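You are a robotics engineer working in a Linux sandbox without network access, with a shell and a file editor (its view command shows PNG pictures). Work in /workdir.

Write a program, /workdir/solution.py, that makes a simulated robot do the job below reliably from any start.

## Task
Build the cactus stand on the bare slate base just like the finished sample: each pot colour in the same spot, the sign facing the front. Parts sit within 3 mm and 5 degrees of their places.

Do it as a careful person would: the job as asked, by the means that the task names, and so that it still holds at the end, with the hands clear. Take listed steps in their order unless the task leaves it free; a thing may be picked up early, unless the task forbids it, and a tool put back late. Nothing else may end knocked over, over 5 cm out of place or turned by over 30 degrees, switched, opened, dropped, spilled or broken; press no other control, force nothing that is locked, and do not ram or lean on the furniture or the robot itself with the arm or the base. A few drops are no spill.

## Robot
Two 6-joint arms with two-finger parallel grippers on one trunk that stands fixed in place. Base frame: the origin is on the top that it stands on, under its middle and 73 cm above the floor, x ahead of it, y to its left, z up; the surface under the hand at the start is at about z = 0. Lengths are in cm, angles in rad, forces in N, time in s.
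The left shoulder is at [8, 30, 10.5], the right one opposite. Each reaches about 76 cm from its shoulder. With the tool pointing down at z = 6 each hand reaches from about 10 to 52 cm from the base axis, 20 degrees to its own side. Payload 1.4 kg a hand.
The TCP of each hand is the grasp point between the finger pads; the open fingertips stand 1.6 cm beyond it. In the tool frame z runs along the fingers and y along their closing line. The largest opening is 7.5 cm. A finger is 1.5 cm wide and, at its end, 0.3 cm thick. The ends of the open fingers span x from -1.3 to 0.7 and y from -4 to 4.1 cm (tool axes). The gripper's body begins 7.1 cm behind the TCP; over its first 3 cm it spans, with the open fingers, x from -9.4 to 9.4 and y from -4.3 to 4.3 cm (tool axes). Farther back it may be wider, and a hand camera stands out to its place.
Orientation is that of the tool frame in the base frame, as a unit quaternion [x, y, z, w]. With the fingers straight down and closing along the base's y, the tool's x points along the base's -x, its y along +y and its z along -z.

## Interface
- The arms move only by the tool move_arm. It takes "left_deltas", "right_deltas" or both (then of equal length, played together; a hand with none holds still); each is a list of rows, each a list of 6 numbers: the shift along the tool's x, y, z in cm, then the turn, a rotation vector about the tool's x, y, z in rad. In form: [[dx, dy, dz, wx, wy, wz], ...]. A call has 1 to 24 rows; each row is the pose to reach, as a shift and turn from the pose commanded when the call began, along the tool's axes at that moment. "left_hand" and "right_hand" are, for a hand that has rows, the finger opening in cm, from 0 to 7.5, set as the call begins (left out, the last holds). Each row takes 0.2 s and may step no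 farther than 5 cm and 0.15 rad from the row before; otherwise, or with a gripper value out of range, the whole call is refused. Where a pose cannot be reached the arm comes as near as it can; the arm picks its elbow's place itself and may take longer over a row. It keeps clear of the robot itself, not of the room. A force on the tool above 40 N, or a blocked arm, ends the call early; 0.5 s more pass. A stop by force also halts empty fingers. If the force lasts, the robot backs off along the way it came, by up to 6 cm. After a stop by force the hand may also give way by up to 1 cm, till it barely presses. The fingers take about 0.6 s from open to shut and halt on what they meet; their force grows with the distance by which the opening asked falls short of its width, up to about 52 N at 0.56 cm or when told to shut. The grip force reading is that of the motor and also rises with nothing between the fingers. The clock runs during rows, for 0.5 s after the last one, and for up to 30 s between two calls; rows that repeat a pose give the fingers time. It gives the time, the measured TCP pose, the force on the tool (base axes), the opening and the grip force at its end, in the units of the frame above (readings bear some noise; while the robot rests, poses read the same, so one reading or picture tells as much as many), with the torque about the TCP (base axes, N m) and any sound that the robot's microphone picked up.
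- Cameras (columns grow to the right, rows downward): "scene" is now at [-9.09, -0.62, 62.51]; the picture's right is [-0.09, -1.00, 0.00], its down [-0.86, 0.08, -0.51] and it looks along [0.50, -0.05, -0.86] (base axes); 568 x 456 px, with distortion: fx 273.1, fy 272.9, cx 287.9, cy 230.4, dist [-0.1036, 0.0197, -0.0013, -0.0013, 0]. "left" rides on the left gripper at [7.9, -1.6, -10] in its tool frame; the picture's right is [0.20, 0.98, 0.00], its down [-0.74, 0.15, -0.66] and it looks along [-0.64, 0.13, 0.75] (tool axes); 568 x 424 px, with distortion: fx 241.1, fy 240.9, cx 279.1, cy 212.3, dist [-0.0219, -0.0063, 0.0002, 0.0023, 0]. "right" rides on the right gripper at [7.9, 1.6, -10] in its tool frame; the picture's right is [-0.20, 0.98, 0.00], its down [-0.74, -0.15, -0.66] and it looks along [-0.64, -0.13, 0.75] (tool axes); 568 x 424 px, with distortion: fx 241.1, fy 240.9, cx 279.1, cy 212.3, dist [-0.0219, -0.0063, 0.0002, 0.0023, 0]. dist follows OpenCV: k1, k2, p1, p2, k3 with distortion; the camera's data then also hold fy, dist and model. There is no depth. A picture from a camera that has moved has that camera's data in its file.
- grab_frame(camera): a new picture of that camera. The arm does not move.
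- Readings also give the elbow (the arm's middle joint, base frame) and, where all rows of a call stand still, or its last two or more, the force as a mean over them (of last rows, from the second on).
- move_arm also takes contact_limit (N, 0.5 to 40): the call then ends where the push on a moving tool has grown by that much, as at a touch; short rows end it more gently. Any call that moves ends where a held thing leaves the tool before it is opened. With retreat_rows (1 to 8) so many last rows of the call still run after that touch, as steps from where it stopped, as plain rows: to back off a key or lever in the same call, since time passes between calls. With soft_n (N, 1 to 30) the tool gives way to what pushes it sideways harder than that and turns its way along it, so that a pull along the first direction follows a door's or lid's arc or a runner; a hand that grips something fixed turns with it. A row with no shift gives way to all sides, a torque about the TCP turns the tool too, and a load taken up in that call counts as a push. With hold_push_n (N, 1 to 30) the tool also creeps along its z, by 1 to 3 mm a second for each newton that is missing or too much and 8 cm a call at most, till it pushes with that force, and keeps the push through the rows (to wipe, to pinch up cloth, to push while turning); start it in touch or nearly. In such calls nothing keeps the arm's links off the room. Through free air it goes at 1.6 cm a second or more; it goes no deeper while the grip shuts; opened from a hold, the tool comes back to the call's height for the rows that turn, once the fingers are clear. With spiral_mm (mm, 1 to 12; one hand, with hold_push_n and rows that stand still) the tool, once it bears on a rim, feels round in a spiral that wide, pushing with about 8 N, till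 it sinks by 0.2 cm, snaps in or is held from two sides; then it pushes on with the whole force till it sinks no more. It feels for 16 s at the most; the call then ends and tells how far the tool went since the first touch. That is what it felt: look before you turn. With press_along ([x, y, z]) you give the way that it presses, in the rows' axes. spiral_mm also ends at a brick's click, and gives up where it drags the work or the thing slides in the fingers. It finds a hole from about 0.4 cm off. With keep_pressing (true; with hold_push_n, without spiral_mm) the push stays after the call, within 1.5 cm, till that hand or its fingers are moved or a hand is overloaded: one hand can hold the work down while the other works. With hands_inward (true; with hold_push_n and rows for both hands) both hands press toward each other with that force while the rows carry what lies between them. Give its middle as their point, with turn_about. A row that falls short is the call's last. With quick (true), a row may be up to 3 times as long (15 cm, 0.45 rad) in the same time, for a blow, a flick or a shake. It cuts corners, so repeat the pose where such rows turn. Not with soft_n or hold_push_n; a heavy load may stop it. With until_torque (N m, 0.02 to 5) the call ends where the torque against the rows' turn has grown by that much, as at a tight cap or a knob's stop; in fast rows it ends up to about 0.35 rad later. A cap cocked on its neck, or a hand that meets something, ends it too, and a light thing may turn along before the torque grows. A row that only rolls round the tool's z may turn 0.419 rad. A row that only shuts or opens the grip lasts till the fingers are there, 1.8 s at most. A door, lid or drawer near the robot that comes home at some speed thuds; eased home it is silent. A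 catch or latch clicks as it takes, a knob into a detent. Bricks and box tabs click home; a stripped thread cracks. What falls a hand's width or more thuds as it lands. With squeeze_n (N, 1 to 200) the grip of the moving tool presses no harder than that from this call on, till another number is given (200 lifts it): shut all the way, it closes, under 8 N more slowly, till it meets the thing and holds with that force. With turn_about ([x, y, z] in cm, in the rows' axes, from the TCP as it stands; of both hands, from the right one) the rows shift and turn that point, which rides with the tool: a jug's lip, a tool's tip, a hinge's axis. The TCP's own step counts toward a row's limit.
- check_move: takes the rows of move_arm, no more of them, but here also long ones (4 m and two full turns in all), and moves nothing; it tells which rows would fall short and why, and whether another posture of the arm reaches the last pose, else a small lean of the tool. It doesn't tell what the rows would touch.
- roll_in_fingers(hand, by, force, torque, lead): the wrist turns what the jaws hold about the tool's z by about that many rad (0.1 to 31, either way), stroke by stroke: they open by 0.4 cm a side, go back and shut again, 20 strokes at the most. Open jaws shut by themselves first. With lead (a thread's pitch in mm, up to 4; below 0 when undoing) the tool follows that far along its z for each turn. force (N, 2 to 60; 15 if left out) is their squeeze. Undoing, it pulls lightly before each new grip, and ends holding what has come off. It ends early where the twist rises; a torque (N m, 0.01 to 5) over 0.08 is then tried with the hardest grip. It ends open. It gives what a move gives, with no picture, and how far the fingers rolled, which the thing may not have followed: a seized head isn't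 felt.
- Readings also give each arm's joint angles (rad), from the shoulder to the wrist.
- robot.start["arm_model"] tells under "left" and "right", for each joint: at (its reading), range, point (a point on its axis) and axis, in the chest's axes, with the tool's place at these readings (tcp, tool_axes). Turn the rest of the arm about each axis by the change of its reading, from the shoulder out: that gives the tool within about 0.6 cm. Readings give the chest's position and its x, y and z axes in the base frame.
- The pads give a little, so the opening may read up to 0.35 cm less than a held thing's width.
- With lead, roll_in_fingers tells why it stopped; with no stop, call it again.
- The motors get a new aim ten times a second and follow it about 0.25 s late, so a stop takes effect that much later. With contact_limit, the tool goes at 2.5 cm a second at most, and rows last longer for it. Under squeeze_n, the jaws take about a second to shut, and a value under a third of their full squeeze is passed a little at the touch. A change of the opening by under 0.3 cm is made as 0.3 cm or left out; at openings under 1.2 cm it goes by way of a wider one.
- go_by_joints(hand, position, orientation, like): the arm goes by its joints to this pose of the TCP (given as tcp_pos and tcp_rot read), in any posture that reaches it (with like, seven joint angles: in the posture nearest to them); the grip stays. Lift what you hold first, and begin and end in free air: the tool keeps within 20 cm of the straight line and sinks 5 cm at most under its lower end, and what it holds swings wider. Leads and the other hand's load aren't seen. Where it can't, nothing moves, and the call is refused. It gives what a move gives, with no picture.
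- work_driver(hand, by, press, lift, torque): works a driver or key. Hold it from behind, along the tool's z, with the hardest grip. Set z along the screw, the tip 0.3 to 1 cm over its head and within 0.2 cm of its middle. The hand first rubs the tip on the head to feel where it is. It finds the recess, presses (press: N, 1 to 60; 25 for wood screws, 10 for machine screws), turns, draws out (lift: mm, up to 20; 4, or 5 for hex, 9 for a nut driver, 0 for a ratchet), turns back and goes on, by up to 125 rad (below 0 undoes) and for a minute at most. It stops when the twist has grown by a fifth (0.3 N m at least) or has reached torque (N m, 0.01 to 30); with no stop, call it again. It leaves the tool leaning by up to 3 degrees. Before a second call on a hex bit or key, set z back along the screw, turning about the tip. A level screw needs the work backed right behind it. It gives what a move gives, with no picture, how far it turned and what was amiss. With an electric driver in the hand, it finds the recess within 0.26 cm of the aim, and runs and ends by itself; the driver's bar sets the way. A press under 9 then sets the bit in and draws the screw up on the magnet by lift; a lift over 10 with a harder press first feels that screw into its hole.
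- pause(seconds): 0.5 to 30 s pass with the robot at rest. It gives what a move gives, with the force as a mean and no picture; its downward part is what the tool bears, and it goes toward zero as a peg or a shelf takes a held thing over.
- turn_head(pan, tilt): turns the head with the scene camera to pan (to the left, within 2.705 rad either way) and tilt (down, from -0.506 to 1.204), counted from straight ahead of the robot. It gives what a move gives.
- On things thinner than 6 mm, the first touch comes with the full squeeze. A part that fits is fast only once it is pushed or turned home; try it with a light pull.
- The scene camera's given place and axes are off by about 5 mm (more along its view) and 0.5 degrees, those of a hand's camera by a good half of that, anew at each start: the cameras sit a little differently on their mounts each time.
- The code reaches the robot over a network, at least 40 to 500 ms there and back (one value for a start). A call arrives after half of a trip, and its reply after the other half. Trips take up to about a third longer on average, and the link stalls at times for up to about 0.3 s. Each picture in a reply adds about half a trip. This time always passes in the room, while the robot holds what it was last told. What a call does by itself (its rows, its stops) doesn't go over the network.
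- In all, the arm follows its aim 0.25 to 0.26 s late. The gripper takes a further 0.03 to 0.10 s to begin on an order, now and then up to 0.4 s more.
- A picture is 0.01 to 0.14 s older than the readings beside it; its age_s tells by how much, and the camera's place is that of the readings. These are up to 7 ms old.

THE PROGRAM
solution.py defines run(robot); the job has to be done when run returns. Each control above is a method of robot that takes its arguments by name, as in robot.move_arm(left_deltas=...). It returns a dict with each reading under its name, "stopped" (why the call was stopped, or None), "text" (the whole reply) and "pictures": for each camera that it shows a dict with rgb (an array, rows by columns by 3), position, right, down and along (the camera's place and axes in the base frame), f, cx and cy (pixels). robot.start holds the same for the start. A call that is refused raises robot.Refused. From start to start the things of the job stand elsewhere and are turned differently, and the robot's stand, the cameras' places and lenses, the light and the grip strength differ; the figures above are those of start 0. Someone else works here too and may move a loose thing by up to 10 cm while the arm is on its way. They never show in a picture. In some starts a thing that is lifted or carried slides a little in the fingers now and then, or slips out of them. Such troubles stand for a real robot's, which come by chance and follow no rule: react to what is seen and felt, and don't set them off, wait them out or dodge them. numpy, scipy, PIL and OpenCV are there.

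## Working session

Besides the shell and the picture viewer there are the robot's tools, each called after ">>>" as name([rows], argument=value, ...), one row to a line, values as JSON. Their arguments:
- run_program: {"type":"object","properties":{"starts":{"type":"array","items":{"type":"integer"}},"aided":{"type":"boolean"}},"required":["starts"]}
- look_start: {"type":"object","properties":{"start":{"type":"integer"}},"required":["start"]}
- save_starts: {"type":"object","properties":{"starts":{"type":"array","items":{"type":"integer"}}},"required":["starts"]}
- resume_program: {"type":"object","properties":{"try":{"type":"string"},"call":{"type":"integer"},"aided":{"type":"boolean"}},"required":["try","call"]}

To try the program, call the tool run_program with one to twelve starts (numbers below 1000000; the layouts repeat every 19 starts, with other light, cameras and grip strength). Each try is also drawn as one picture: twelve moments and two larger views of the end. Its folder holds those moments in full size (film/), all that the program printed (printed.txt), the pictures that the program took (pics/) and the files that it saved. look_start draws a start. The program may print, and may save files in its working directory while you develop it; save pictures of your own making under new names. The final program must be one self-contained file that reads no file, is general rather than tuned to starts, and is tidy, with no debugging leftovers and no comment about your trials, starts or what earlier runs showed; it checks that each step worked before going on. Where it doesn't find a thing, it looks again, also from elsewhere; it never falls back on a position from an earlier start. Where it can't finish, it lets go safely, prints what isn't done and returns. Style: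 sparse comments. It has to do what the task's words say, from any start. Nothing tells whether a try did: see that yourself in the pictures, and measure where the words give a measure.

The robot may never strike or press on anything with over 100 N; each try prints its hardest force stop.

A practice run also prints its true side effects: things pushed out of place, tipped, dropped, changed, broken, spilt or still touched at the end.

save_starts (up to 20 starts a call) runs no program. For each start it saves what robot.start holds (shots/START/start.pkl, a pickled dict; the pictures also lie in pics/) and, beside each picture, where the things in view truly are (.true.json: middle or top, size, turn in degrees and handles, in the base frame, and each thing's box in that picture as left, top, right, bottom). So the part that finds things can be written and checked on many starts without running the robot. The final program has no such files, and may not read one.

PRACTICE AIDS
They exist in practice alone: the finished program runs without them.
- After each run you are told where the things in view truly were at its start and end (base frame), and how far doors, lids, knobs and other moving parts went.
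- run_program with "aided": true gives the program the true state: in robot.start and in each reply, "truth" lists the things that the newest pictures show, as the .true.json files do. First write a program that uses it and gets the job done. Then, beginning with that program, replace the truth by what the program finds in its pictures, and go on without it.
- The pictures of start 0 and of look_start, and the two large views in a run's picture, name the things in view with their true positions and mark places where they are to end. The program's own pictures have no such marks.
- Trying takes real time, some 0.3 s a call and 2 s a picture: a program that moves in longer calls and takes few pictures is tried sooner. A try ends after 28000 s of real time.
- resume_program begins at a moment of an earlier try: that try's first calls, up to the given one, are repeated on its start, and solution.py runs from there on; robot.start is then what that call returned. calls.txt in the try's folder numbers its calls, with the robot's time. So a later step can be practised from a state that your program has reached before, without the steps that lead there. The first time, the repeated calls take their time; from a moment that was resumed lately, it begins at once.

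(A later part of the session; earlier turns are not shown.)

>>> run_program(starts=[171,172,173,174,175,176,177,178,179,180,181,182])

```text
start 171: the program ran to its end; ended at 1232 s after 812 calls; force stops 0; side effects: none; picture: runs/039_start171/film.png
truly, at the start (base frame, cm): bare slate base middle [25.5, -10.6, 0.8], turned -88.0 degrees; stepped side panel middle [44.8, 9.5, 7.2], turned -90.0 degrees; stepped side panel middle [44.8, 4.5, 7.2], turned -90.0 degrees; plant shelf board middle [8.3, -7.2, 0.4], turned 98.0 degrees; plant shelf board middle [26.4, 5.5, 0.4], turned -59.0 degrees; plant shelf board middle [34.9, 7.5, 0.4], turned -84.0 degrees; red-potted cactus middle [19.4, -23.7, 1.5], turned -116.0 degrees; pink-potted cactus middle [15.0, -17.7, 2.3], turned -87.0 degrees; yellow-potted cactus middle [28.0, -26.0, 1.7], turned -133.0 degrees; blue-potted cactus middle [30.2, -30.9, 1.5], turned -61.0 degrees; black-potted cactus middle [37.3, -18.5, 2.3], turned -165.0 degrees; white-potted cactus middle [35.6, -27.3, 2.0], turned -75.0 degrees; little shop sign middle [41.5, -7.5, 1.7], turned -90.0 degrees; white eaves frame middle [42.3, 25.5, 0.4], turned -90.0 degrees; gold finial middle [41.6, 35.5, 1.3], turned 90.0 degrees; glazed roof middle [27.3, 26.0, 3.2], turned -90.0 degrees
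truly, at the end (base frame, cm): bare slate base middle [25.5, -10.6, 0.8], turned -88.0 degrees; stepped side panel middle [25.8, -4.8, 7.5], turned -88.0 degrees; stepped side panel middle [26.3, -16.4, 7.5], turned -88.0 degrees; plant shelf board middle [28.5, -10.5, 8.8], turned -87.0 degrees; plant shelf board middle [25.3, -10.7, 6.4], turned -87.0 degrees; plant shelf board middle [22.1, -10.8, 4.0], turned -88.0 degrees; red-potted cactus middle [25.4, -13.1, 7.8], turned -99.0 degrees; pink-potted cactus middle [28.3, -8.2, 11.0], turned -100.0 degrees; yellow-potted cactus middle [22.2, -13.3, 5.6], turned -123.0 degrees; blue-potted cactus middle [21.9, -8.5, 5.4], turned -57.0 degrees; black-potted cactus middle [28.5, -12.9, 11.0], turned 156.0 degrees; white-potted cactus middle [25.2, -8.3, 8.3], turned -78.0 degrees; little shop sign middle [30.8, -10.4, 13.6], turned -87.0 degrees; green cactus kit middle [24.3, -43.0, 0.9], turned -88.0 degrees; brick plinth middle [29.5, 42.0, 1.0], turned -90.0 degrees; orange crate kit middle [32.3, -43.0, 0.9], turned -88.0 degrees
truly, parts that move: brown mailer left lid wing turns from 90 (shut) to 0 (open) degrees: 0 at the start, 0 to 0 on the way, 0 at the end
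top board: no way to bring a board
The stand is built.

start 172: the program ran to its end; ended at 918 s after 671 calls; force stops 0; side effects: none; picture: runs/039_start172/film.png
truly, at the start (base frame, cm): bare slate base middle [27.7, -10.4, 0.8], turned -101.0 degrees; stepped side panel middle [44.8, 9.5, 7.2], turned -90.0 degrees; stepped side panel middle [44.8, 4.5, 7.2], turned -90.0 degrees; plant shelf board middle [12.4, 6.2, 0.4], turned 10.0 degrees; plant shelf board middle [24.4, 11.6, 0.4], turned -76.0 degrees; plant shelf board middle [31.7, 10.4, 0.4], turned -97.0 degrees; red-potted cactus middle [20.8, -22.6, 1.5], turned 57.0 degrees; pink-potted cactus middle [16.3, -24.0, 2.3], turned -92.0 degrees; yellow-potted cactus middle [32.7, -24.0, 1.7], turned -102.0 degrees; blue-potted cactus middle [20.7, -31.4, 1.5], turned -52.0 degrees; black-potted cactus middle [41.2, -21.0, 2.3], turned -38.0 degrees; white-potted cactus middle [40.2, -31.6, 2.0], turned 68.0 degrees; little shop sign middle [41.5, -7.5, 1.7], turned -90.0 degrees; white eaves frame middle [42.3, 25.5, 0.4], turned -90.0 degrees; gold finial middle [41.6, 35.5, 1.3], turned 90.0 degrees; glazed roof middle [27.3, 26.0, 3.2], turned -90.0 degrees
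truly, at the end (base frame, cm): bare slate base middle [27.7, -10.4, 0.8], turned -101.0 degrees; stepped side panel middle [29.4, -4.8, 7.5], turned -101.0 degrees; stepped side panel middle [27.2, -16.2, 7.5], turned -101.0 degrees; plant shelf board middle [24.4, -9.8, 4.0], turned 79.0 degrees; plant shelf board middle [30.7, -10.9, 8.8], turned -101.0 degrees; plant shelf board middle [27.5, -10.4, 6.4], turned -101.0 degrees; red-potted cactus middle [27.0, -12.7, 7.8], turned 60.0 degrees; pink-potted cactus middle [31.2, -8.6, 11.0], turned -35.0 degrees; yellow-potted cactus middle [23.9, -12.2, 5.6], turned -126.0 degrees; blue-potted cactus middle [24.8, -7.5, 5.4], turned -118.0 degrees; black-potted cactus middle [30.2, -13.4, 11.0], turned -65.0 degrees; white-potted cactus middle [28.0, -8.1, 8.3], turned 60.0 degrees; little shop sign middle [33.0, -11.4, 13.6], turned -101.0 degrees; green cactus kit middle [24.3, -43.0, 0.9], turned -88.0 degrees; orange crate kit middle [32.3, -43.0, 0.9], turned -88.0 degrees; brick plinth middle [29.5, 42.0, 1.0], turned -90.0 degrees
truly, parts that move: brown mailer left lid wing turns from 90 (shut) to 0 (open) degrees: 0 at the start, 0 to 0 on the way, 0 at the end; brown mailer left inner wall turns from 90 (shut) to 0 (open) degrees: 0 at the start, 0 to 0 on the way, 0 at the end
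The stand is built.

start 173: the program ran to its end; ended at 1087 s after 702 calls; force stops 0; side effects: none; picture: runs/039_start173/film.png
truly, at the start (base frame, cm): bare slate base middle [31.4, -9.5, 0.8], turned -96.0 degrees; stepped side panel middle [44.8, 9.5, 7.2], turned -90.0 degrees; stepped side panel middle [44.8, 4.5, 7.2], turned -90.0 degrees; plant shelf board middle [13.7, -12.2, 0.4], turned 118.0 degrees; plant shelf board middle [19.2, 8.7, 0.4], turned 24.0 degrees; plant shelf board middle [35.2, 8.5, 0.4], turned 81.0 degrees; red-potted cactus middle [23.0, -21.3, 1.5], turned 26.0 degrees; pink-potted cactus middle [15.7, -27.6, 2.3], turned -71.0 degrees; yellow-potted cactus middle [26.9, -25.3, 1.7], turned -81.0 degrees; blue-potted cactus middle [27.0, -30.3, 1.5], turned -64.0 degrees; black-potted cactus middle [39.5, -23.8, 2.3], turned 99.0 degrees; white-potted cactus middle [45.7, -24.3, 2.0], turned 165.0 degrees; little shop sign middle [41.5, -7.5, 1.7], turned -90.0 degrees; white eaves frame middle [42.3, 25.5, 0.4], turned -90.0 degrees; gold finial middle [41.6, 35.5, 1.3], turned 90.0 degrees; glazed roof middle [27.3, 26.0, 3.2], turned -90.0 degrees
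truly, at the end (base frame, cm): bare slate base middle [31.4, -9.5, 0.8], turned -96.0 degrees; stepped side panel middle [32.7, -3.8, 7.5], turned -96.0 degrees; stepped side panel middle [31.4, -15.3, 7.5], turned -96.0 degrees; plant shelf board middle [34.5, -9.8, 8.8], turned 84.0 degrees; plant shelf board middle [31.3, -9.5, 6.4], turned 84.0 degrees; plant shelf board middle [28.1, -9.1, 4.0], turned 84.0 degrees; red-potted cactus middle [31.0, -11.9, 7.8], turned 21.0 degrees; pink-potted cactus middle [34.7, -7.3, 11.0], turned 44.0 degrees; yellow-potted cactus middle [27.8, -11.5, 5.6], turned -82.0 degrees; blue-potted cactus middle [28.3, -6.8, 5.4], turned -50.0 degrees; black-potted cactus middle [34.2, -12.1, 11.0], turned 83.0 degrees; white-potted cactus middle [31.6, -7.1, 8.3], turned 151.0 degrees; little shop sign middle [36.8, -10.1, 13.6], turned -96.0 degrees; green cactus kit middle [24.3, -43.0, 0.9], turned -88.0 degrees; brick plinth middle [29.5, 42.0, 1.0], turned -90.0 degrees; orange crate kit middle [32.3, -43.0, 0.9], turned -88.0 degrees
truly, parts that move: brown mailer left lid wing turns from 90 (shut) to 0 (open) degrees: 0 at the start, 0 to 0 on the way, 0 at the end
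The stand is built.

start 174: the program ran to its end; ended at 901 s after 699 calls; force stops 0; side effects: none; picture: runs/039_start174/film.png
truly, at the start (base frame, cm): bare slate base middle [29.0, -9.6, 0.8], turned -100.0 degrees; stepped side panel middle [44.8, 9.5, 7.2], turned -90.0 degrees; stepped side panel middle [44.8, 4.5, 7.2], turned -90.0 degrees; plant shelf board middle [8.9, 9.6, 0.4], turned -85.0 degrees; plant shelf board middle [14.0, -14.9, 0.4], turned 121.0 degrees; plant shelf board middle [29.5, 4.9, 0.4], turned 25.0 degrees; red-potted cactus middle [24.4, -22.3, 1.5], turned -85.0 degrees; pink-potted cactus middle [15.7, -25.9, 2.3], turned -175.0 degrees; yellow-potted cactus middle [32.5, -21.3, 1.7], turned -99.0 degrees; blue-potted cactus middle [25.7, -32.1, 1.5], turned -42.0 degrees; black-potted cactus middle [37.5, -23.9, 2.3], turned -40.0 degrees; white-potted cactus middle [23.4, -27.8, 2.0], turned -159.0 degrees; little shop sign middle [41.5, -7.5, 1.7], turned -90.0 degrees; white eaves frame middle [42.3, 25.5, 0.4], turned -90.0 degrees; gold finial middle [41.6, 35.5, 1.3], turned 90.0 degrees; glazed roof middle [27.3, 26.0, 3.2], turned -90.0 degrees
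truly, at the end (base frame, cm): bare slate base middle [29.1, -9.6, 0.8], turned -100.0 degrees; stepped side panel middle [30.7, -4.0, 7.5], turned -100.0 degrees; stepped side panel middle [28.6, -15.4, 7.5], turned -100.0 degrees; plant shelf board middle [32.1, -10.1, 8.8], turned -100.0 degrees; plant shelf board middle [25.8, -9.0, 4.0], turned 80.0 degrees; plant shelf board middle [29.0, -9.6, 6.4], turned 80.0 degrees; red-potted cactus middle [28.5, -11.9, 7.8], turned -89.0 degrees; pink-potted cactus middle [32.5, -7.8, 11.0], turned -74.0 degrees; yellow-potted cactus middle [25.4, -11.4, 5.6], turned -169.0 degrees; blue-potted cactus middle [26.2, -6.7, 5.4], turned -19.0 degrees; black-potted cactus middle [31.7, -12.5, 11.0], turned -66.0 degrees; white-potted cactus middle [29.4, -7.2, 8.3], turned -135.0 degrees; little shop sign middle [34.4, -10.6, 13.6], turned -101.0 degrees; brick plinth middle [29.5, 42.0, 1.0], turned -90.0 degrees; green cactus kit middle [24.3, -43.0, 0.9], turned -88.0 degrees; orange crate kit middle [32.3, -43.0, 0.9], turned -88.0 degrees
truly, parts that move: brown mailer left lid wing turns from 90 (shut) to 0 (open) degrees: 0 at the start, 0 to 0 on the way, 0 at the end
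The stand is built.

start 175: the program ran to its end; ended at 905 s after 663 calls; force stops 0; side effects: none; picture: runs/039_start175/film.png
truly, at the start (base frame, cm): bare slate base middle [28.7, -5.8, 0.8], turned -101.0 degrees; stepped side panel middle [44.8, 14.5, 7.2], turned -90.0 degrees; stepped side panel middle [44.8, 9.5, 7.2], turned -90.0 degrees; plant shelf board middle [15.7, -2.6, 0.4], turned 83.0 degrees; plant shelf board middle [28.4, 16.8, 0.4], turned -101.0 degrees; plant shelf board middle [35.5, 12.1, 0.4], turned -94.0 degrees; red-potted cactus middle [33.7, -19.3, 1.5], turned -86.0 degrees; pink-potted cactus middle [18.4, -21.1, 2.3], turned 81.0 degrees; yellow-potted cactus middle [17.8, -15.5, 1.7], turned -66.0 degrees; blue-potted cactus middle [27.4, -26.9, 1.5], turned -85.0 degrees; black-potted cactus middle [39.4, -13.9, 2.3], turned -38.0 degrees; white-potted cactus middle [46.8, -15.1, 2.0], turned -51.0 degrees; little shop sign middle [41.5, -2.5, 1.7], turned -90.0 degrees; white eaves frame middle [42.3, 30.5, 0.4], turned -90.0 degrees; finished sample stand middle [47.4, -30.9, 7.5], turned -95.0 degrees; gold finial middle [41.6, 40.5, 1.3], turned 90.0 degrees
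truly, at the end (base frame, cm): bare slate base middle [28.7, -5.8, 0.8], turned -101.0 degrees; stepped side panel middle [30.4, -0.2, 7.5], turned -101.0 degrees; stepped side panel middle [28.3, -11.6, 7.5], turned -101.0 degrees; plant shelf board middle [31.8, -6.4, 8.8], turned 80.0 degrees; plant shelf board middle [25.5, -5.2, 4.0], turned -101.0 degrees; plant shelf board middle [28.6, -5.8, 6.4], turned -101.0 degrees; red-potted cactus middle [28.1, -8.1, 7.8], turned -115.0 degrees; pink-potted cactus middle [32.2, -4.0, 11.0], turned 80.0 degrees; yellow-potted cactus middle [25.0, -7.6, 5.6], turned -92.0 degrees; blue-potted cactus middle [25.8, -2.8, 5.4], turned -80.0 degrees; black-potted cactus middle [31.3, -8.7, 11.0], turned -113.0 degrees; white-potted cactus middle [29.0, -3.4, 8.3], turned -80.0 degrees; little shop sign middle [34.1, -6.8, 13.6], turned -101.0 degrees; brick plinth middle [29.5, 47.0, 1.0], turned -90.0 degrees; brown mailer left lid wing middle [28.3, -55.5, 0.2], turned to 0.0 degrees (shut 90.0, open 0.0); brown mailer left back ear middle [19.5, -54.5, 0.2], turned to 0.0 degrees (shut 90.0, open 0.0)
truly, parts that move: brown mailer left lid wing turns from 90 (shut) to 0 (open) degrees: 0 at the start, 0 to 0 on the way, 0 at the end; brown mailer left back ear turns from 90 (shut) to 0 (open) degrees: 0 at the start, 0 to 0 on the way, 0 at the end; brown mailer left inner wall turns from 90 (shut) to 0 (open) degrees: 0 at the start, 0 to 0 on the way, 0 at the end
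The stand is built.

start 176: the program ran to its end; ended at 876 s after 662 calls; force stops 0; side effects: none; picture: runs/039_start176/film.png
truly, at the start (base frame, cm): bare slate base middle [29.6, -11.2, 0.8], turned -90.0 degrees; stepped side panel middle [44.8, 9.5, 7.2], turned -90.0 degrees; stepped side panel middle [44.8, 4.5, 7.2], turned -90.0 degrees; plant shelf board middle [9.1, -7.2, 0.4], turned -81.0 degrees; plant shelf board middle [24.2, 5.8, 0.4], turned -73.0 degrees; plant shelf board middle [33.9, 5.7, 0.4], turned -104.0 degrees; red-potted cactus middle [18.2, -17.7, 1.5], turned -25.0 degrees; pink-potted cactus middle [13.0, -20.6, 2.3], turned -91.0 degrees; yellow-potted cactus middle [30.5, -22.2, 1.7], turned -7.0 degrees; blue-potted cactus middle [22.7, -30.4, 1.5], turned -25.0 degrees; black-potted cactus middle [36.2, -22.0, 2.3], turned -61.0 degrees; white-potted cactus middle [35.3, -28.1, 2.0], turned -46.0 degrees; little shop sign middle [41.5, -7.5, 1.7], turned -90.0 degrees; white eaves frame middle [42.3, 25.5, 0.4], turned -90.0 degrees; gold finial middle [41.6, 35.5, 1.3], turned 90.0 degrees; finished sample stand middle [48.0, -27.3, 7.5], turned -106.0 degrees
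truly, at the end (base frame, cm): bare slate base middle [29.6, -11.2, 0.8], turned -90.0 degrees; stepped side panel middle [30.2, -5.4, 7.5], turned -90.0 degrees; stepped side panel middle [30.2, -17.0, 7.5], turned -90.0 degrees; plant shelf board middle [26.2, -11.2, 4.0], turned -90.0 degrees; plant shelf board middle [32.6, -11.2, 8.8], turned -90.0 degrees; plant shelf board middle [29.4, -11.2, 6.4], turned -90.0 degrees; red-potted cactus middle [29.4, -13.6, 7.8], turned -42.0 degrees; pink-potted cactus middle [32.6, -8.8, 11.0], turned -120.0 degrees; yellow-potted cactus middle [26.2, -13.7, 5.6], turned -56.0 degrees; blue-potted cactus middle [26.2, -8.9, 5.4], turned 16.0 degrees; black-potted cactus middle [32.6, -13.6, 11.0], turned -147.0 degrees; white-potted cactus middle [29.4, -8.8, 8.3], turned -50.0 degrees; little shop sign middle [35.0, -11.1, 13.6], turned -90.0 degrees; green cactus kit middle [24.3, -43.0, 0.9], turned -88.0 degrees; orange crate kit middle [32.3, -43.0, 0.9], turned -88.0 degrees; brick plinth middle [29.5, 42.0, 1.0], turned -90.0 degrees
truly, parts that move: brown mailer left lid wing turns from 90 (shut) to 0 (open) degrees: 0 at the start, 0 to 0 on the way, 0 at the end
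The stand is built.

start 177: the program ran to its end; ended at 1049 s after 723 calls; force stops 0; side effects: none; picture: runs/039_start177/film.png
truly, at the start (base frame, cm): bare slate base middle [31.0, -8.4, 0.8], turned -99.0 degrees; stepped side panel middle [44.8, 9.5, 7.2], turned -90.0 degrees; stepped side panel middle [44.8, 4.5, 7.2], turned -90.0 degrees; plant shelf board middle [10.2, 7.8, 0.4], turned -8.0 degrees; plant shelf board middle [13.6, -8.8, 0.4], turned 74.0 degrees; plant shelf board middle [44.0, 14.5, 0.4], turned -175.0 degrees; red-potted cactus middle [24.6, -23.5, 1.5], turned -107.0 degrees; pink-potted cactus middle [20.6, -14.9, 2.3], turned -171.0 degrees; yellow-potted cactus middle [29.7, -25.5, 1.7], turned -73.0 degrees; blue-potted cactus middle [17.0, -20.4, 1.5], turned -39.0 degrees; black-potted cactus middle [34.9, -23.7, 2.3], turned -44.0 degrees; white-potted cactus middle [28.3, -33.4, 2.0], turned -27.0 degrees; little shop sign middle [41.5, -7.5, 1.7], turned -90.0 degrees; white eaves frame middle [42.3, 25.5, 0.4], turned -90.0 degrees; finished sample stand middle [45.7, -34.4, 7.5], turned -102.0 degrees; gold finial middle [41.6, 35.5, 1.3], turned 90.0 degrees
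truly, at the end (base frame, cm): bare slate base middle [31.1, -8.4, 0.8], turned -99.0 degrees; stepped side panel middle [32.6, -2.8, 7.5], turned -99.0 degrees; stepped side panel middle [30.7, -14.2, 7.5], turned -99.0 degrees; plant shelf board middle [30.9, -8.4, 6.4], turned 81.0 degrees; plant shelf board middle [34.1, -8.9, 8.8], turned 81.0 degrees; plant shelf board middle [27.8, -7.9, 4.0], turned 81.0 degrees; red-potted cactus middle [30.6, -10.8, 7.8], turned -114.0 degrees; pink-potted cactus middle [34.4, -6.5, 11.0], turned 156.0 degrees; yellow-potted cactus middle [27.4, -10.3, 5.6], turned -91.0 degrees; blue-potted cactus middle [28.2, -5.5, 5.4], turned 28.0 degrees; black-potted cactus middle [33.6, -11.3, 11.0], turned -65.0 degrees; white-potted cactus middle [31.3, -6.0, 8.3], turned -17.0 degrees; little shop sign middle [36.4, -9.3, 13.6], turned -99.0 degrees; green cactus kit middle [24.3, -43.0, 0.9], turned -88.0 degrees; brick plinth middle [29.5, 42.0, 1.0], turned -90.0 degrees; orange crate kit middle [32.3, -43.0, 0.9], turned -88.0 degrees
truly, parts that move: brown mailer left lid wing turns from 90 (shut) to 0 (open) degrees: 0 at the start, 0 to 0 on the way, 0 at the end
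The stand is built.

start 178: the program ran to its end; ended at 784 s after 660 calls; force stops 0; side effects: none; picture: runs/039_start178/film.png
truly, at the start (base frame, cm): bare slate base middle [30.6, -9.1, 0.8], turned -85.0 degrees; stepped side panel middle [44.8, 9.5, 7.2], turned -90.0 degrees; stepped side panel middle [44.8, 4.5, 7.2], turned -90.0 degrees; plant shelf board middle [13.9, 6.2, 0.4], turned 106.0 degrees; plant shelf board middle [23.7, 12.3, 0.4], turned -72.0 degrees; plant shelf board middle [44.6, 14.5, 0.4], turned 11.0 degrees; red-potted cactus middle [13.9, -16.7, 1.5], turned -63.0 degrees; pink-potted cactus middle [17.9, -23.9, 2.3], turned -74.0 degrees; yellow-potted cactus middle [26.2, -26.3, 1.7], turned -76.0 degrees; blue-potted cactus middle [26.0, -32.1, 1.5], turned -62.0 degrees; black-potted cactus middle [40.1, -22.4, 2.3], turned -63.0 degrees; white-potted cactus middle [33.8, -22.2, 2.0], turned -79.0 degrees; little shop sign middle [41.5, -7.5, 1.7], turned -90.0 degrees; white eaves frame middle [42.3, 25.5, 0.4], turned -90.0 degrees; gold finial middle [41.6, 35.5, 1.3], turned 90.0 degrees; finished sample stand middle [48.6, -35.6, 7.5], turned -126.0 degrees
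truly, at the end (base frame, cm): bare slate base middle [30.6, -9.1, 0.8], turned -85.0 degrees; stepped side panel middle [30.7, -3.2, 7.5], turned -85.0 degrees; stepped side panel middle [31.8, -14.8, 7.5], turned -85.0 degrees; plant shelf board middle [33.7, -8.7, 8.8], turned 96.0 degrees; plant shelf board middle [30.5, -9.1, 6.4], turned -84.0 degrees; plant shelf board middle [27.3, -9.4, 4.0], turned -84.0 degrees; red-potted cactus middle [30.6, -11.5, 7.8], turned -74.0 degrees; pink-potted cactus middle [33.4, -6.4, 11.0], turned -176.0 degrees; yellow-potted cactus middle [27.5, -11.8, 5.6], turned -60.0 degrees; blue-potted cactus middle [27.0, -7.1, 5.4], turned -31.0 degrees; black-potted cactus middle [33.8, -11.2, 11.0], turned -71.0 degrees; white-potted cactus middle [30.2, -6.7, 8.3], turned -90.0 degrees; little shop sign middle [36.0, -8.5, 13.6], turned -84.0 degrees; brick plinth middle [29.5, 42.0, 1.0], turned -90.0 degrees; green cactus kit middle [24.3, -43.0, 0.9], turned -88.0 degrees; brown mailer left lid wing middle [28.3, -60.5, 0.2], turned to 0.0 degrees (shut 90.0, open 0.0)
truly, parts that move: brown mailer left lid wing turns from 90 (shut) to 0 (open) degrees: 0 at the start, 0 to 0 on the way, 0 at the end; brown mailer left back ear turns from 90 (shut) to 0 (open) degrees: 0 at the start, 0 to 0 on the way, 0 at the end
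The stand is built.

start 179: the program ran to its end; ended at 1473 s after 1157 calls; force stops 0; side effects: none; picture: runs/039_start179/film.png
truly, at the start (base frame, cm): bare slate base middle [30.1, -5.9, 0.8], turned -93.0 degrees; stepped side panel middle [44.8, 14.5, 7.2], turned -90.0 degrees; stepped side panel middle [44.8, 9.5, 7.2], turned -90.0 degrees; plant shelf board middle [13.3, 14.0, 0.4], turned 178.0 degrees; plant shelf board middle [17.3, -5.7, 0.4], turned -101.0 degrees; plant shelf board middle [29.6, 10.9, 0.4], turned -146.0 degrees; red-potted cactus middle [23.0, -16.8, 1.5], turned -68.0 degrees; pink-potted cactus middle [11.8, -20.2, 2.3], turned -81.0 degrees; yellow-potted cactus middle [28.4, -17.6, 1.7], turned -58.0 degrees; blue-potted cactus middle [22.7, -21.3, 1.5], turned -73.0 degrees; black-potted cactus middle [37.1, -19.2, 2.3], turned -74.0 degrees; white-potted cactus middle [35.5, -25.6, 2.0], turned -55.0 degrees; little shop sign middle [41.5, -2.5, 1.7], turned -90.0 degrees; white eaves frame middle [42.3, 30.5, 0.4], turned -90.0 degrees; gold finial middle [41.6, 40.5, 1.3], turned 90.0 degrees; glazed roof middle [27.3, 31.0, 3.2], turned -90.0 degrees
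truly, at the end (base frame, cm): bare slate base middle [32.1, -8.2, 0.8], turned -106.0 degrees; stepped side panel middle [34.3, -2.8, 7.5], turned -106.0 degrees; stepped side panel middle [31.1, -14.0, 7.5], turned -106.0 degrees; plant shelf board middle [28.9, -7.3, 4.0], turned 74.0 degrees; plant shelf board middle [35.0, -9.1, 8.8], turned -106.0 degrees; plant shelf board middle [31.9, -8.2, 6.4], turned 74.0 degrees; red-potted cactus middle [31.3, -10.5, 7.8], turned -95.0 degrees; pink-potted cactus middle [35.8, -8.0, 10.5], turned -140.0 degrees; yellow-potted cactus middle [28.2, -9.6, 5.6], turned -101.0 degrees; blue-potted cactus middle [29.5, -5.0, 5.4], turned -90.0 degrees; black-potted cactus middle [34.4, -11.4, 11.0], turned -117.0 degrees; white-potted cactus middle [32.6, -6.8, 8.0], turned -83.0 degrees; little shop sign middle [37.0, -11.1, 8.3], turned -103.0 degrees; brick plinth middle [29.5, 47.0, 1.0], turned -90.0 degrees; brown mailer left lid wing middle [28.3, -55.5, 0.2], turned to 0.0 degrees (shut 90.0, open 0.0); brown mailer left back ear middle [19.5, -54.5, 0.2], turned to 0.0 degrees (shut 90.0, open 0.0)
truly, parts that move: brown mailer left lid wing turns from 90 (shut) to 0 (open) degrees: 0 at the start, 0 to 0 on the way, 0 at the end; brown mailer left back ear turns from 90 (shut) to 0 (open) degrees: 0 at the start, 0 to 0 on the way, 0 at the end
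sign: the stand isn't where it was
sign: not seen in its place: sign
sign: the sign wasn't gripped
sign: the sign wasn't gripped
sign: the sign isn't where it was
sign: the sign wasn't gripped
sign: the sign isn't where it was
sign: the sign isn't where it was
Giving up: the sign couldn't be put in its place
Not done: sign.

start 180: the program ran to its end; ended at 919 s after 690 calls; force stops 0; side effects: none; picture: runs/039_start180/film.png
truly, at the start (base frame, cm): bare slate base middle [29.5, -7.9, 0.8], turned -81.0 degrees; stepped side panel middle [44.8, 9.5, 7.2], turned -90.0 degrees; stepped side panel middle [44.8, 4.5, 7.2], turned -90.0 degrees; plant shelf board middle [13.4, 10.2, 0.4], turned -111.0 degrees; plant shelf board middle [24.0, 11.1, 0.4], turned -63.0 degrees; plant shelf board middle [13.9, -14.9, 0.4], turned 146.0 degrees; red-potted cactus middle [20.0, -23.1, 1.5], turned 122.0 degrees; pink-potted cactus middle [19.5, -31.6, 2.3], turned -64.0 degrees; yellow-potted cactus middle [27.0, -19.3, 1.7], turned -56.0 degrees; blue-potted cactus middle [36.9, -27.8, 1.5], turned -81.0 degrees; black-potted cactus middle [35.9, -23.6, 2.3], turned -62.0 degrees; white-potted cactus middle [27.5, -34.5, 2.0], turned -29.0 degrees; little shop sign middle [41.5, -7.5, 1.7], turned -90.0 degrees; white eaves frame middle [42.3, 25.5, 0.4], turned -90.0 degrees; gold finial middle [41.6, 35.5, 1.3], turned 90.0 degrees; finished sample stand middle [49.2, -32.7, 7.5], turned -71.0 degrees
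truly, at the end (base frame, cm): bare slate base middle [29.5, -7.9, 0.8], turned -81.0 degrees; stepped side panel middle [29.2, -2.0, 7.5], turned -81.0 degrees; stepped side panel middle [31.0, -13.5, 7.5], turned -81.0 degrees; plant shelf board middle [29.3, -7.9, 6.4], turned -81.0 degrees; plant shelf board middle [32.5, -7.4, 8.8], turned -81.0 degrees; plant shelf board middle [26.2, -8.4, 4.0], turned 99.0 degrees; red-potted cactus middle [29.6, -10.3, 7.8], turned 137.0 degrees; pink-potted cactus middle [32.1, -5.1, 11.0], turned 35.0 degrees; yellow-potted cactus middle [26.5, -10.8, 5.6], turned -73.0 degrees; blue-potted cactus middle [25.8, -6.1, 5.4], turned -75.0 degrees; black-potted cactus middle [32.8, -9.8, 11.0], turned -65.0 degrees; white-potted cactus middle [28.9, -5.6, 8.3], turned 14.0 degrees; little shop sign middle [34.9, -7.1, 13.6], turned -81.0 degrees; green cactus kit middle [24.3, -43.0, 0.9], turned -88.0 degrees; orange crate kit middle [32.3, -43.0, 0.9], turned -88.0 degrees; brick plinth middle [29.5, 42.0, 1.0], turned -90.0 degrees
truly, parts that move: brown mailer left lid wing turns from 90 (shut) to 0 (open) degrees: 0 at the start, 0 to 0 on the way, 0 at the end; brown mailer left inner wall turns from 90 (shut) to 0 (open) degrees: 0 at the start, 0 to 0 on the way, 0 at the end
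right panel: the panel 2 isn't where it was
The stand is built.

start 181: the program ran to its end; ended at 808 s after 666 calls; force stops 0; side effects: none; picture: runs/039_start181/film.png
truly, at the start (base frame, cm): bare slate base middle [29.6, -8.3, 0.8], turned -84.0 degrees; stepped side panel middle [44.8, 9.5, 7.2], turned -90.0 degrees; stepped side panel middle [44.8, 4.5, 7.2], turned -90.0 degrees; plant shelf board middle [10.5, -14.9, 0.4], turned 119.0 degrees; plant shelf board middle [13.8, -2.3, 0.4], turned -3.0 degrees; plant shelf board middle [24.1, 8.6, 0.4], turned 79.0 degrees; red-potted cactus middle [24.2, -22.6, 1.5], turned 85.0 degrees; pink-potted cactus middle [18.0, -17.5, 2.3], turned -78.0 degrees; yellow-potted cactus middle [29.2, -19.7, 1.7], turned -74.0 degrees; blue-potted cactus middle [32.5, -31.0, 1.5], turned -100.0 degrees; black-potted cactus middle [35.0, -20.9, 2.3], turned 148.0 degrees; white-potted cactus middle [24.7, -31.4, 2.0], turned -54.0 degrees; little shop sign middle [41.5, -7.5, 1.7], turned -90.0 degrees; white eaves frame middle [42.3, 25.5, 0.4], turned -90.0 degrees; gold finial middle [41.6, 35.5, 1.3], turned 90.0 degrees; finished sample stand middle [50.8, -32.8, 7.5], turned -122.0 degrees
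truly, at the end (base frame, cm): bare slate base middle [29.6, -8.3, 0.8], turned -84.0 degrees; stepped side panel middle [29.7, -2.5, 7.5], turned -84.0 degrees; stepped side panel middle [30.8, -14.0, 7.5], turned -84.0 degrees; plant shelf board middle [26.3, -8.7, 4.0], turned 96.0 degrees; plant shelf board middle [32.6, -8.0, 8.8], turned -84.0 degrees; plant shelf board middle [29.5, -8.4, 6.4], turned 96.0 degrees; red-potted cactus middle [29.7, -10.8, 7.8], turned 88.0 degrees; pink-potted cactus middle [32.3, -5.7, 11.0], turned -89.0 degrees; yellow-potted cactus middle [26.5, -11.1, 5.6], turned -94.0 degrees; blue-potted cactus middle [26.0, -6.3, 5.4], turned -91.0 degrees; black-potted cactus middle [32.8, -10.5, 11.0], turned 136.0 degrees; white-potted cactus middle [29.2, -6.0, 8.3], turned -12.0 degrees; little shop sign middle [35.0, -7.8, 13.6], turned -84.0 degrees; green cactus kit middle [24.3, -43.0, 0.9], turned -88.0 degrees; brick plinth middle [29.5, 42.0, 1.0], turned -90.0 degrees; orange crate kit middle [32.3, -43.0, 0.9], turned -88.0 degrees
truly, parts that move: brown mailer left lid wing turns from 90 (shut) to 0 (open) degrees: 0 at the start, 0 to 0 on the way, 0 at the end
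The stand is built.

start 182: the program ran to its end; ended at 981 s after 745 calls; force stops 0; side effects: none; picture: runs/039_start182/film.png
truly, at the start (base frame, cm): bare slate base middle [31.5, -10.8, 0.8], turned -84.0 degrees; stepped side panel middle [44.8, 9.5, 7.2], turned -90.0 degrees; stepped side panel middle [44.8, 4.5, 7.2], turned -90.0 degrees; plant shelf board middle [25.7, 6.2, 0.4], turned 61.0 degrees; plant shelf board middle [35.0, 9.6, 0.4], turned 94.0 degrees; plant shelf board middle [12.7, -2.7, 0.4], turned 127.0 degrees; red-potted cactus middle [12.5, -14.1, 1.5], turned 113.0 degrees; pink-potted cactus middle [14.0, -27.1, 2.3], turned -71.0 degrees; yellow-potted cactus middle [17.0, -22.7, 1.7], turned -82.0 degrees; blue-potted cactus middle [41.9, -22.9, 1.5], turned -78.0 degrees; black-potted cactus middle [43.1, -18.7, 2.3], turned -22.0 degrees; white-potted cactus middle [23.2, -30.6, 2.0], turned -6.0 degrees; little shop sign middle [41.5, -7.5, 1.7], turned -90.0 degrees; white eaves frame middle [42.3, 25.5, 0.4], turned -90.0 degrees; gold finial middle [41.6, 35.5, 1.3], turned 90.0 degrees; finished sample stand middle [46.0, -36.2, 7.5], turned -109.0 degrees
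truly, at the end (base frame, cm): bare slate base middle [31.5, -10.8, 0.8], turned -84.0 degrees; stepped side panel middle [31.5, -4.9, 7.5], turned -84.0 degrees; stepped side panel middle [32.6, -16.5, 7.5], turned -85.0 degrees; plant shelf board middle [34.5, -10.4, 8.8], turned 95.0 degrees; plant shelf board middle [31.3, -10.8, 6.4], turned 95.0 degrees; plant shelf board middle [28.1, -11.1, 4.0], turned 95.0 degrees; red-potted cactus middle [31.5, -13.2, 7.8], turned 88.0 degrees; pink-potted cactus middle [34.2, -8.1, 11.0], turned -48.0 degrees; yellow-potted cactus middle [28.4, -13.5, 5.6], turned -69.0 degrees; blue-potted cactus middle [27.9, -8.8, 5.4], turned -81.0 degrees; black-potted cactus middle [34.7, -12.9, 11.0], turned -51.0 degrees; white-potted cactus middle [31.1, -8.4, 8.3], turned 34.0 degrees; little shop sign middle [36.9, -10.3, 13.6], turned -84.0 degrees; brick plinth middle [29.5, 42.0, 1.0], turned -90.0 degrees; green cactus kit middle [24.3, -43.0, 0.9], turned -88.0 degrees; orange crate kit middle [32.3, -43.0, 0.9], turned -88.0 degrees
truly, parts that move: brown mailer left lid wing turns from 90 (shut) to 0 (open) degrees: 0 at the start, 0 to 0 on the way, 0 at the end
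right panel: the right arm stopped: it fell short
low right pot: the pot 10 isn't where it was
The stand is built.
```

```bash
cd /workdir; ls runs/039_start179; cat runs/039_start179/printed.txt; ls runs/039_start179/pics | grep scene.png | tr '\n' ' '; sed -n 590,720p runs/039_start179/calls.txt | awk '{printf "%s:%s:%s ", $1,$2,substr($4,1,5)}'
```

```text
calls.txt
film
film.png
pics
printed.txt
solution.py
sign: the stand isn't where it was
sign: not seen in its place: sign
sign: the sign wasn't gripped
sign: the sign wasn't gripped
sign: the sign isn't where it was
sign: the sign wasn't gripped
sign: the sign isn't where it was
sign: the sign isn't where it was
Giving up: the sign couldn't be put in its place
Not done: sign.
000_scene.png 009_scene.png 048_scene.png 085_scene.png 1053_scene.png 1086_scene.png 1116_scene.png 1141_scene.png 1170_scene.png 1195_scene.png 806_scene.png 590:714.9:grab_ 591:716.2:check 592:718.6:move_ 593:718.8:grab_ 594:719.1:check 595:720.5:move_ 596:720.6:grab_ 597:720.9:check 598:722.4:move_ 599:723.3:move_ 600:724.1:move_ 601:724.2:grab_ 602:725.2:move_ 603:727.6:move_ 604:727.7:check 605:729.4:move_ 606:729.5:grab_ 607:730.2:check 608:734.0:move_ 609:734.1:grab_ 610:737.6:check 611:742.9:move_ 612:743.0:grab_ 613:744.6:check 614:745.8:move_ 615:746.0:grab_ 616:746.6:grab_ 617:748.6:move_ 618:749.6:move_ 619:749.7:grab_ 620:750.4:grab_ 621:752.2:move_ 622:753.5:move_ 623:753.6:check 624:754.8:move_ 625:755.5:check 626:760.9:move_ 627:761.1:check 628:762.3:move_ 629:762.5:grab_ 630:765.2:check 631:770.2:move_ 632:770.4:grab_ 633:770.7:check 634:772.1:move_ 635:772.2:grab_ 636:772.5:check 637:773.9:move_ 638:774.0:grab_ 639:775.0:move_ 640:775.8:move_ 641:776.6:move_ 642:778.9:move_ 643:779.0:check 644:781.0:move_ 645:781.2:grab_ 646:781.6:check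 647:784.2:move_ 648:784.4:grab_ 649:790.5:check 650:795.8:move_ 651:795.9:grab_ 652:799.5:check 653:800.8:move_ 654:800.9:grab_ 655:803.3:grab_ 656:805.3:move_ 657:806.1:move_ 658:806.9:move_ 659:808.0:move_ 660:808.8:move_ 661:808.9:grab_ 662:809.8:grab_ 663:811.8:move_ 664:812.6:move_ 665:812.7:grab_ 666:813.3:grab_ 667:815.2:move_ 668:816.2:move_ 669:816.3:check 670:817.4:move_ 671:817.5:grab_ 672:818.0:grab_ 673:820.1:move_ 674:820.2:grab_ 675:820.8:grab_ 676:822.8:move_ 677:823.6:move_ 678:824.4:move_ 679:824.5:grab_ 680:825.1:grab_ 681:827.1:move_ 682:827.9:move_ 683:828.7:move_ 684:829.5:move_ 685:830.4:move_ 686:831.2:move_ 687:832.0:move_ 688:832.9:move_ 689:833.9:move_ 690:834.9:move_ 691:836.0:move_ 692:836.1:check 693:837.1:move_ 694:837.2:check 695:838.5:move_ 696:838.6:grab_ 697:841.4:grab_ 698:843.2:move_ 699:844.0:move_ 700:844.8:move_ 701:845.7:move_ 702:846.5:move_ 703:847.4:move_ 704:848.2:move_ 705:849.0:move_ 706:849.2:grab_ 707:851.6:grab_ 708:853.5:move_ 709:854.4:move_ 710:855.2:move_ 711:856.0:move_ 712:856.9:move_ 713:857.7:move_ 714:858.5:move_ 715:859.4:move_ 716:859.5:grab_ 717:861.8:grab_ 718:863.6:move_ 719:864.4:move_ 720:865.2:move_ 
```

View /workdir/runs/039_start179/film.png

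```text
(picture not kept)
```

```bash
cd /workdir && ls runs/039_start179/pics | grep png | sort -n | awk -F_ '$1>640 && $1<900' | tr '\n' ' '; echo; sed -n 720,800p runs/039_start179/calls.txt | awk '{printf "%s:%s:%s ", $1,$2,substr($4,1,5)}'; cat mont.py
```

```text
643_right.png 649_right.png 654_right.png 657_right.png 660_left.png 663_right.png 664_left.png 667_right.png 668_left.png 678_right.png 681_right.png 684_right.png 687_right.png 694_right.png 697_right.png 700_left.png 703_right.png 704_left.png 711_right.png 712_left.png 715_right.png 716_left.png 721_right.png 722_left.png 724_right.png 725_left.png 729_right.png 730_left.png 746_right.png 747_left.png 757_right.png 758_left.png 767_right.png 768_left.png 784_right.png 785_left.png 794_right.png 795_right.png 806_scene.png 811_right.png 814_left.png 817_right.png 818_left.png 825_right.png 826_left.png 835_right.png 836_left.png 847_right.png 848_left.png 857_right.png 858_left.png 867_right.png 868_left.png 875_right.png 876_left.png 886_right.png 887_left.png 896_right.png 897_left.png 
720:865.2:move_ 721:866.1:move_ 722:866.9:move_ 723:867.7:move_ 724:868.6:move_ 725:869.4:move_ 726:870.5:move_ 727:871.6:move_ 728:872.6:move_ 729:872.7:check 730:874.0:move_ 731:874.1:check 732:875.3:move_ 733:875.4:grab_ 734:876.0:grab_ 735:880.1:move_ 736:880.9:move_ 737:881.7:move_ 738:882.6:move_ 739:883.4:move_ 740:884.2:move_ 741:885.1:move_ 742:885.9:move_ 743:886.0:grab_ 744:888.7:grab_ 745:891.9:check 746:892.9:move_ 747:894.6:check 748:899.5:move_ 749:899.9:check 750:905.3:move_ 751:905.4:check 752:907.0:move_ 753:908.2:turn_ 754:908.3:grab_ 755:910.9:check 756:916.3:move_ 757:916.4:check 758:917.6:move_ 759:917.8:grab_ 760:924.2:check 761:928.6:move_ 762:928.7:grab_ 763:932.2:check 764:934.0:move_ 765:934.2:grab_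 766:937.1:grab_ 767:939.0:move_ 768:939.8:move_ 769:940.7:move_ 770:941.5:move_ 771:942.4:move_ 772:943.2:move_ 773:943.3:grab_ 774:945.9:grab_ 775:947.8:move_ 776:948.7:move_ 777:949.6:move_ 778:950.4:move_ 779:951.2:move_ 780:952.1:move_ 781:952.9:move_ 782:953.7:move_ 783:953.9:grab_ 784:956.7:grab_ 785:958.7:move_ 786:959.5:move_ 787:960.3:move_ 788:961.1:move_ 789:962.0:move_ 790:962.8:move_ 791:963.9:move_ 792:964.0:check 793:965.3:move_ 794:965.4:grab_ 795:968.0:grab_ 796:969.8:move_ 797:970.6:move_ 798:971.6:move_ 799:972.5:move_ 800:973.3:move_ import sys,cv2,numpy as np,glob,os
# usage: mont.py out cols scale files...   (hand pictures are turned upright)
out,cols,sc=sys.argv[1],int(sys.argv[2]),float(sys.argv[3])
ims=[]
for f in sys.argv[4:]:
    im=cv2.imread(f)
    if 'scene' not in f and 'film' not in f and not os.environ.get('NOROT'): im=im[::-1,::-1].copy()
    im=cv2.resize(im,None,fx=sc,fy=sc,interpolation=cv2.INTER_CUBIC if sc>1 else cv2.INTER_AREA)
    cv2.putText(im,os.path.basename(f)[:-4],(4,14),0,0.5,(0,255,255),1)
    ims.append(im)
H=max(i.shape[0] for i in ims);W=max(i.shape[1] for i in ims)
ims=[np.pad(i,((0,H-i.shape[0]),(0,W-i.shape[1]),(0,0))) for i in ims]
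while len(ims)%cols: ims.append(ims[0]*0)
cv2.imwrite(out,np.vstack([np.hstack(ims[i:i+cols]) for i in range(0,len(ims),cols)]))
```

```bash
cd /workdir/runs/039_start179/pics && python ../../../mont.py /workdir/tmp/a.png 3 0.95 678_right.png 687_right.png 694_right.png 697_right.png 700_left.png 703_right.png 721_right.png 722_left.png 729_right.png 730_left.png 746_right.png 747_left.png
```

```text
(no output)
```

View /workdir/tmp/a.png

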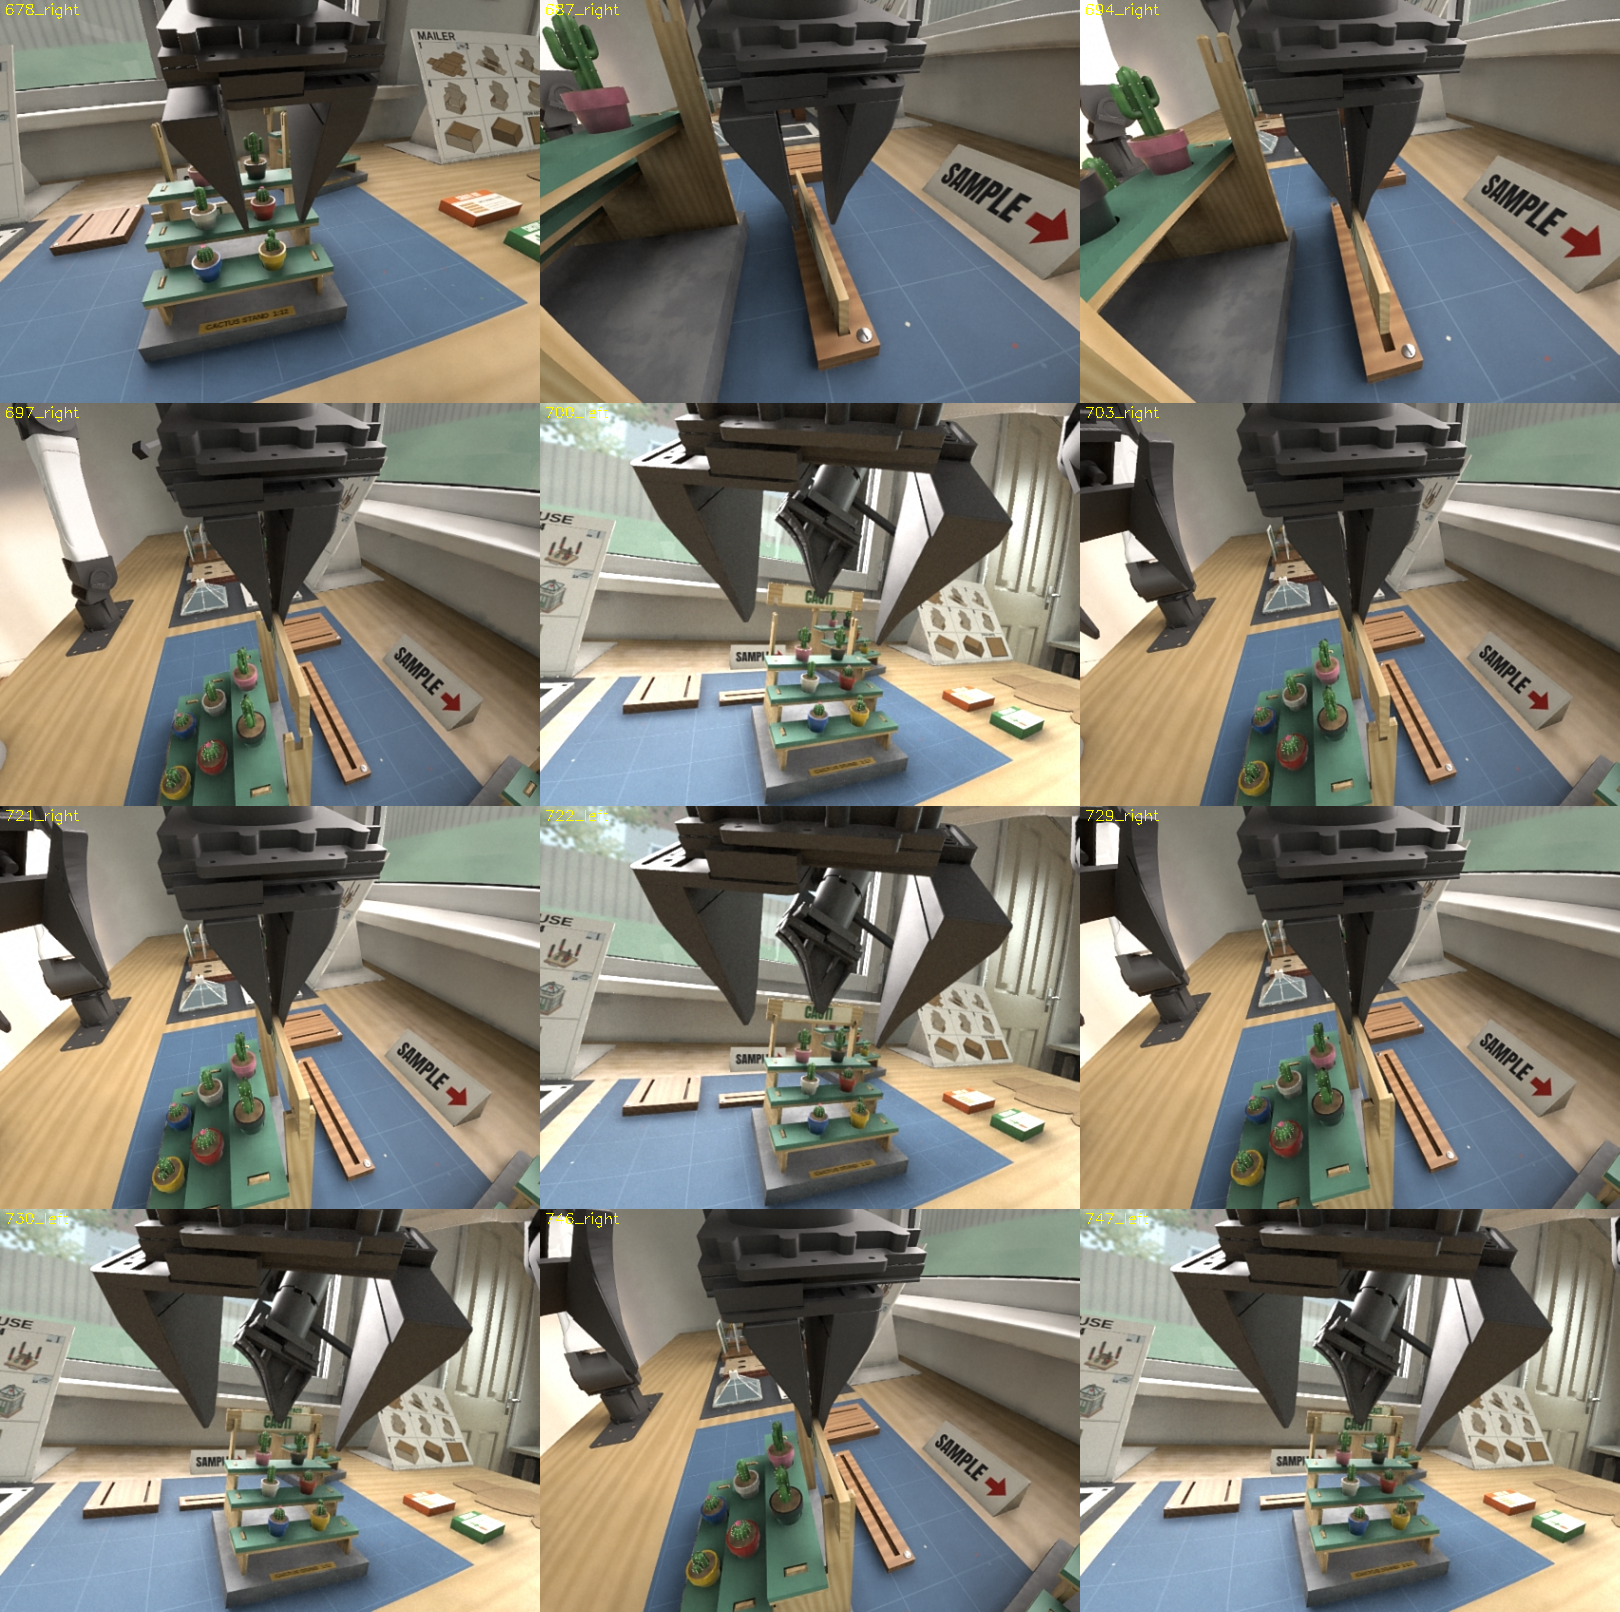

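```bash
cd /workdir && python - <<'EOF'
import cv2,numpy as np
d='runs/039_start179/pics/'
R=[703,711,715,721,724,729,746,757,767,784,794,795]
ims=[]
for k in R:
    im=cv2.imread(d+f'{k}_right.png')[::-1,::-1][190:424,220:400]
    im=cv2.resize(im,None,fx=1.5,fy=1.5,interpolation=cv2.INTER_CUBIC); cv2.putText(im,str(k),(4,16),0,.6,(0,255,255),2); ims.append(im)
top=np.vstack([np.hstack(ims[:6]),np.hstack(ims[6:])])
ims=[]
for k,b in ((704,(220,180)),(716,(220,180)),(722,(220,180)),(725,(215,190)),(730,(215,190)),(747,(215,190)),(758,(215,190)),(785,(215,190))):
    im=cv2.imread(d+f'{k}_left.png')[::-1,::-1][b[1]:b[1]+90,b[0]:b[0]+135]
    im=cv2.resize(im,None,fx=3,fy=3,interpolation=cv2.INTER_CUBIC); cv2.putText(im,str(k),(4,16),0,.6,(0,255,255),2); ims.append(im)
cv2.imwrite('tmp/a.png',np.vstack([top,np.hstack(ims[:4]),np.hstack(ims[4:])]))
EOF
```

```text
(no output)
```

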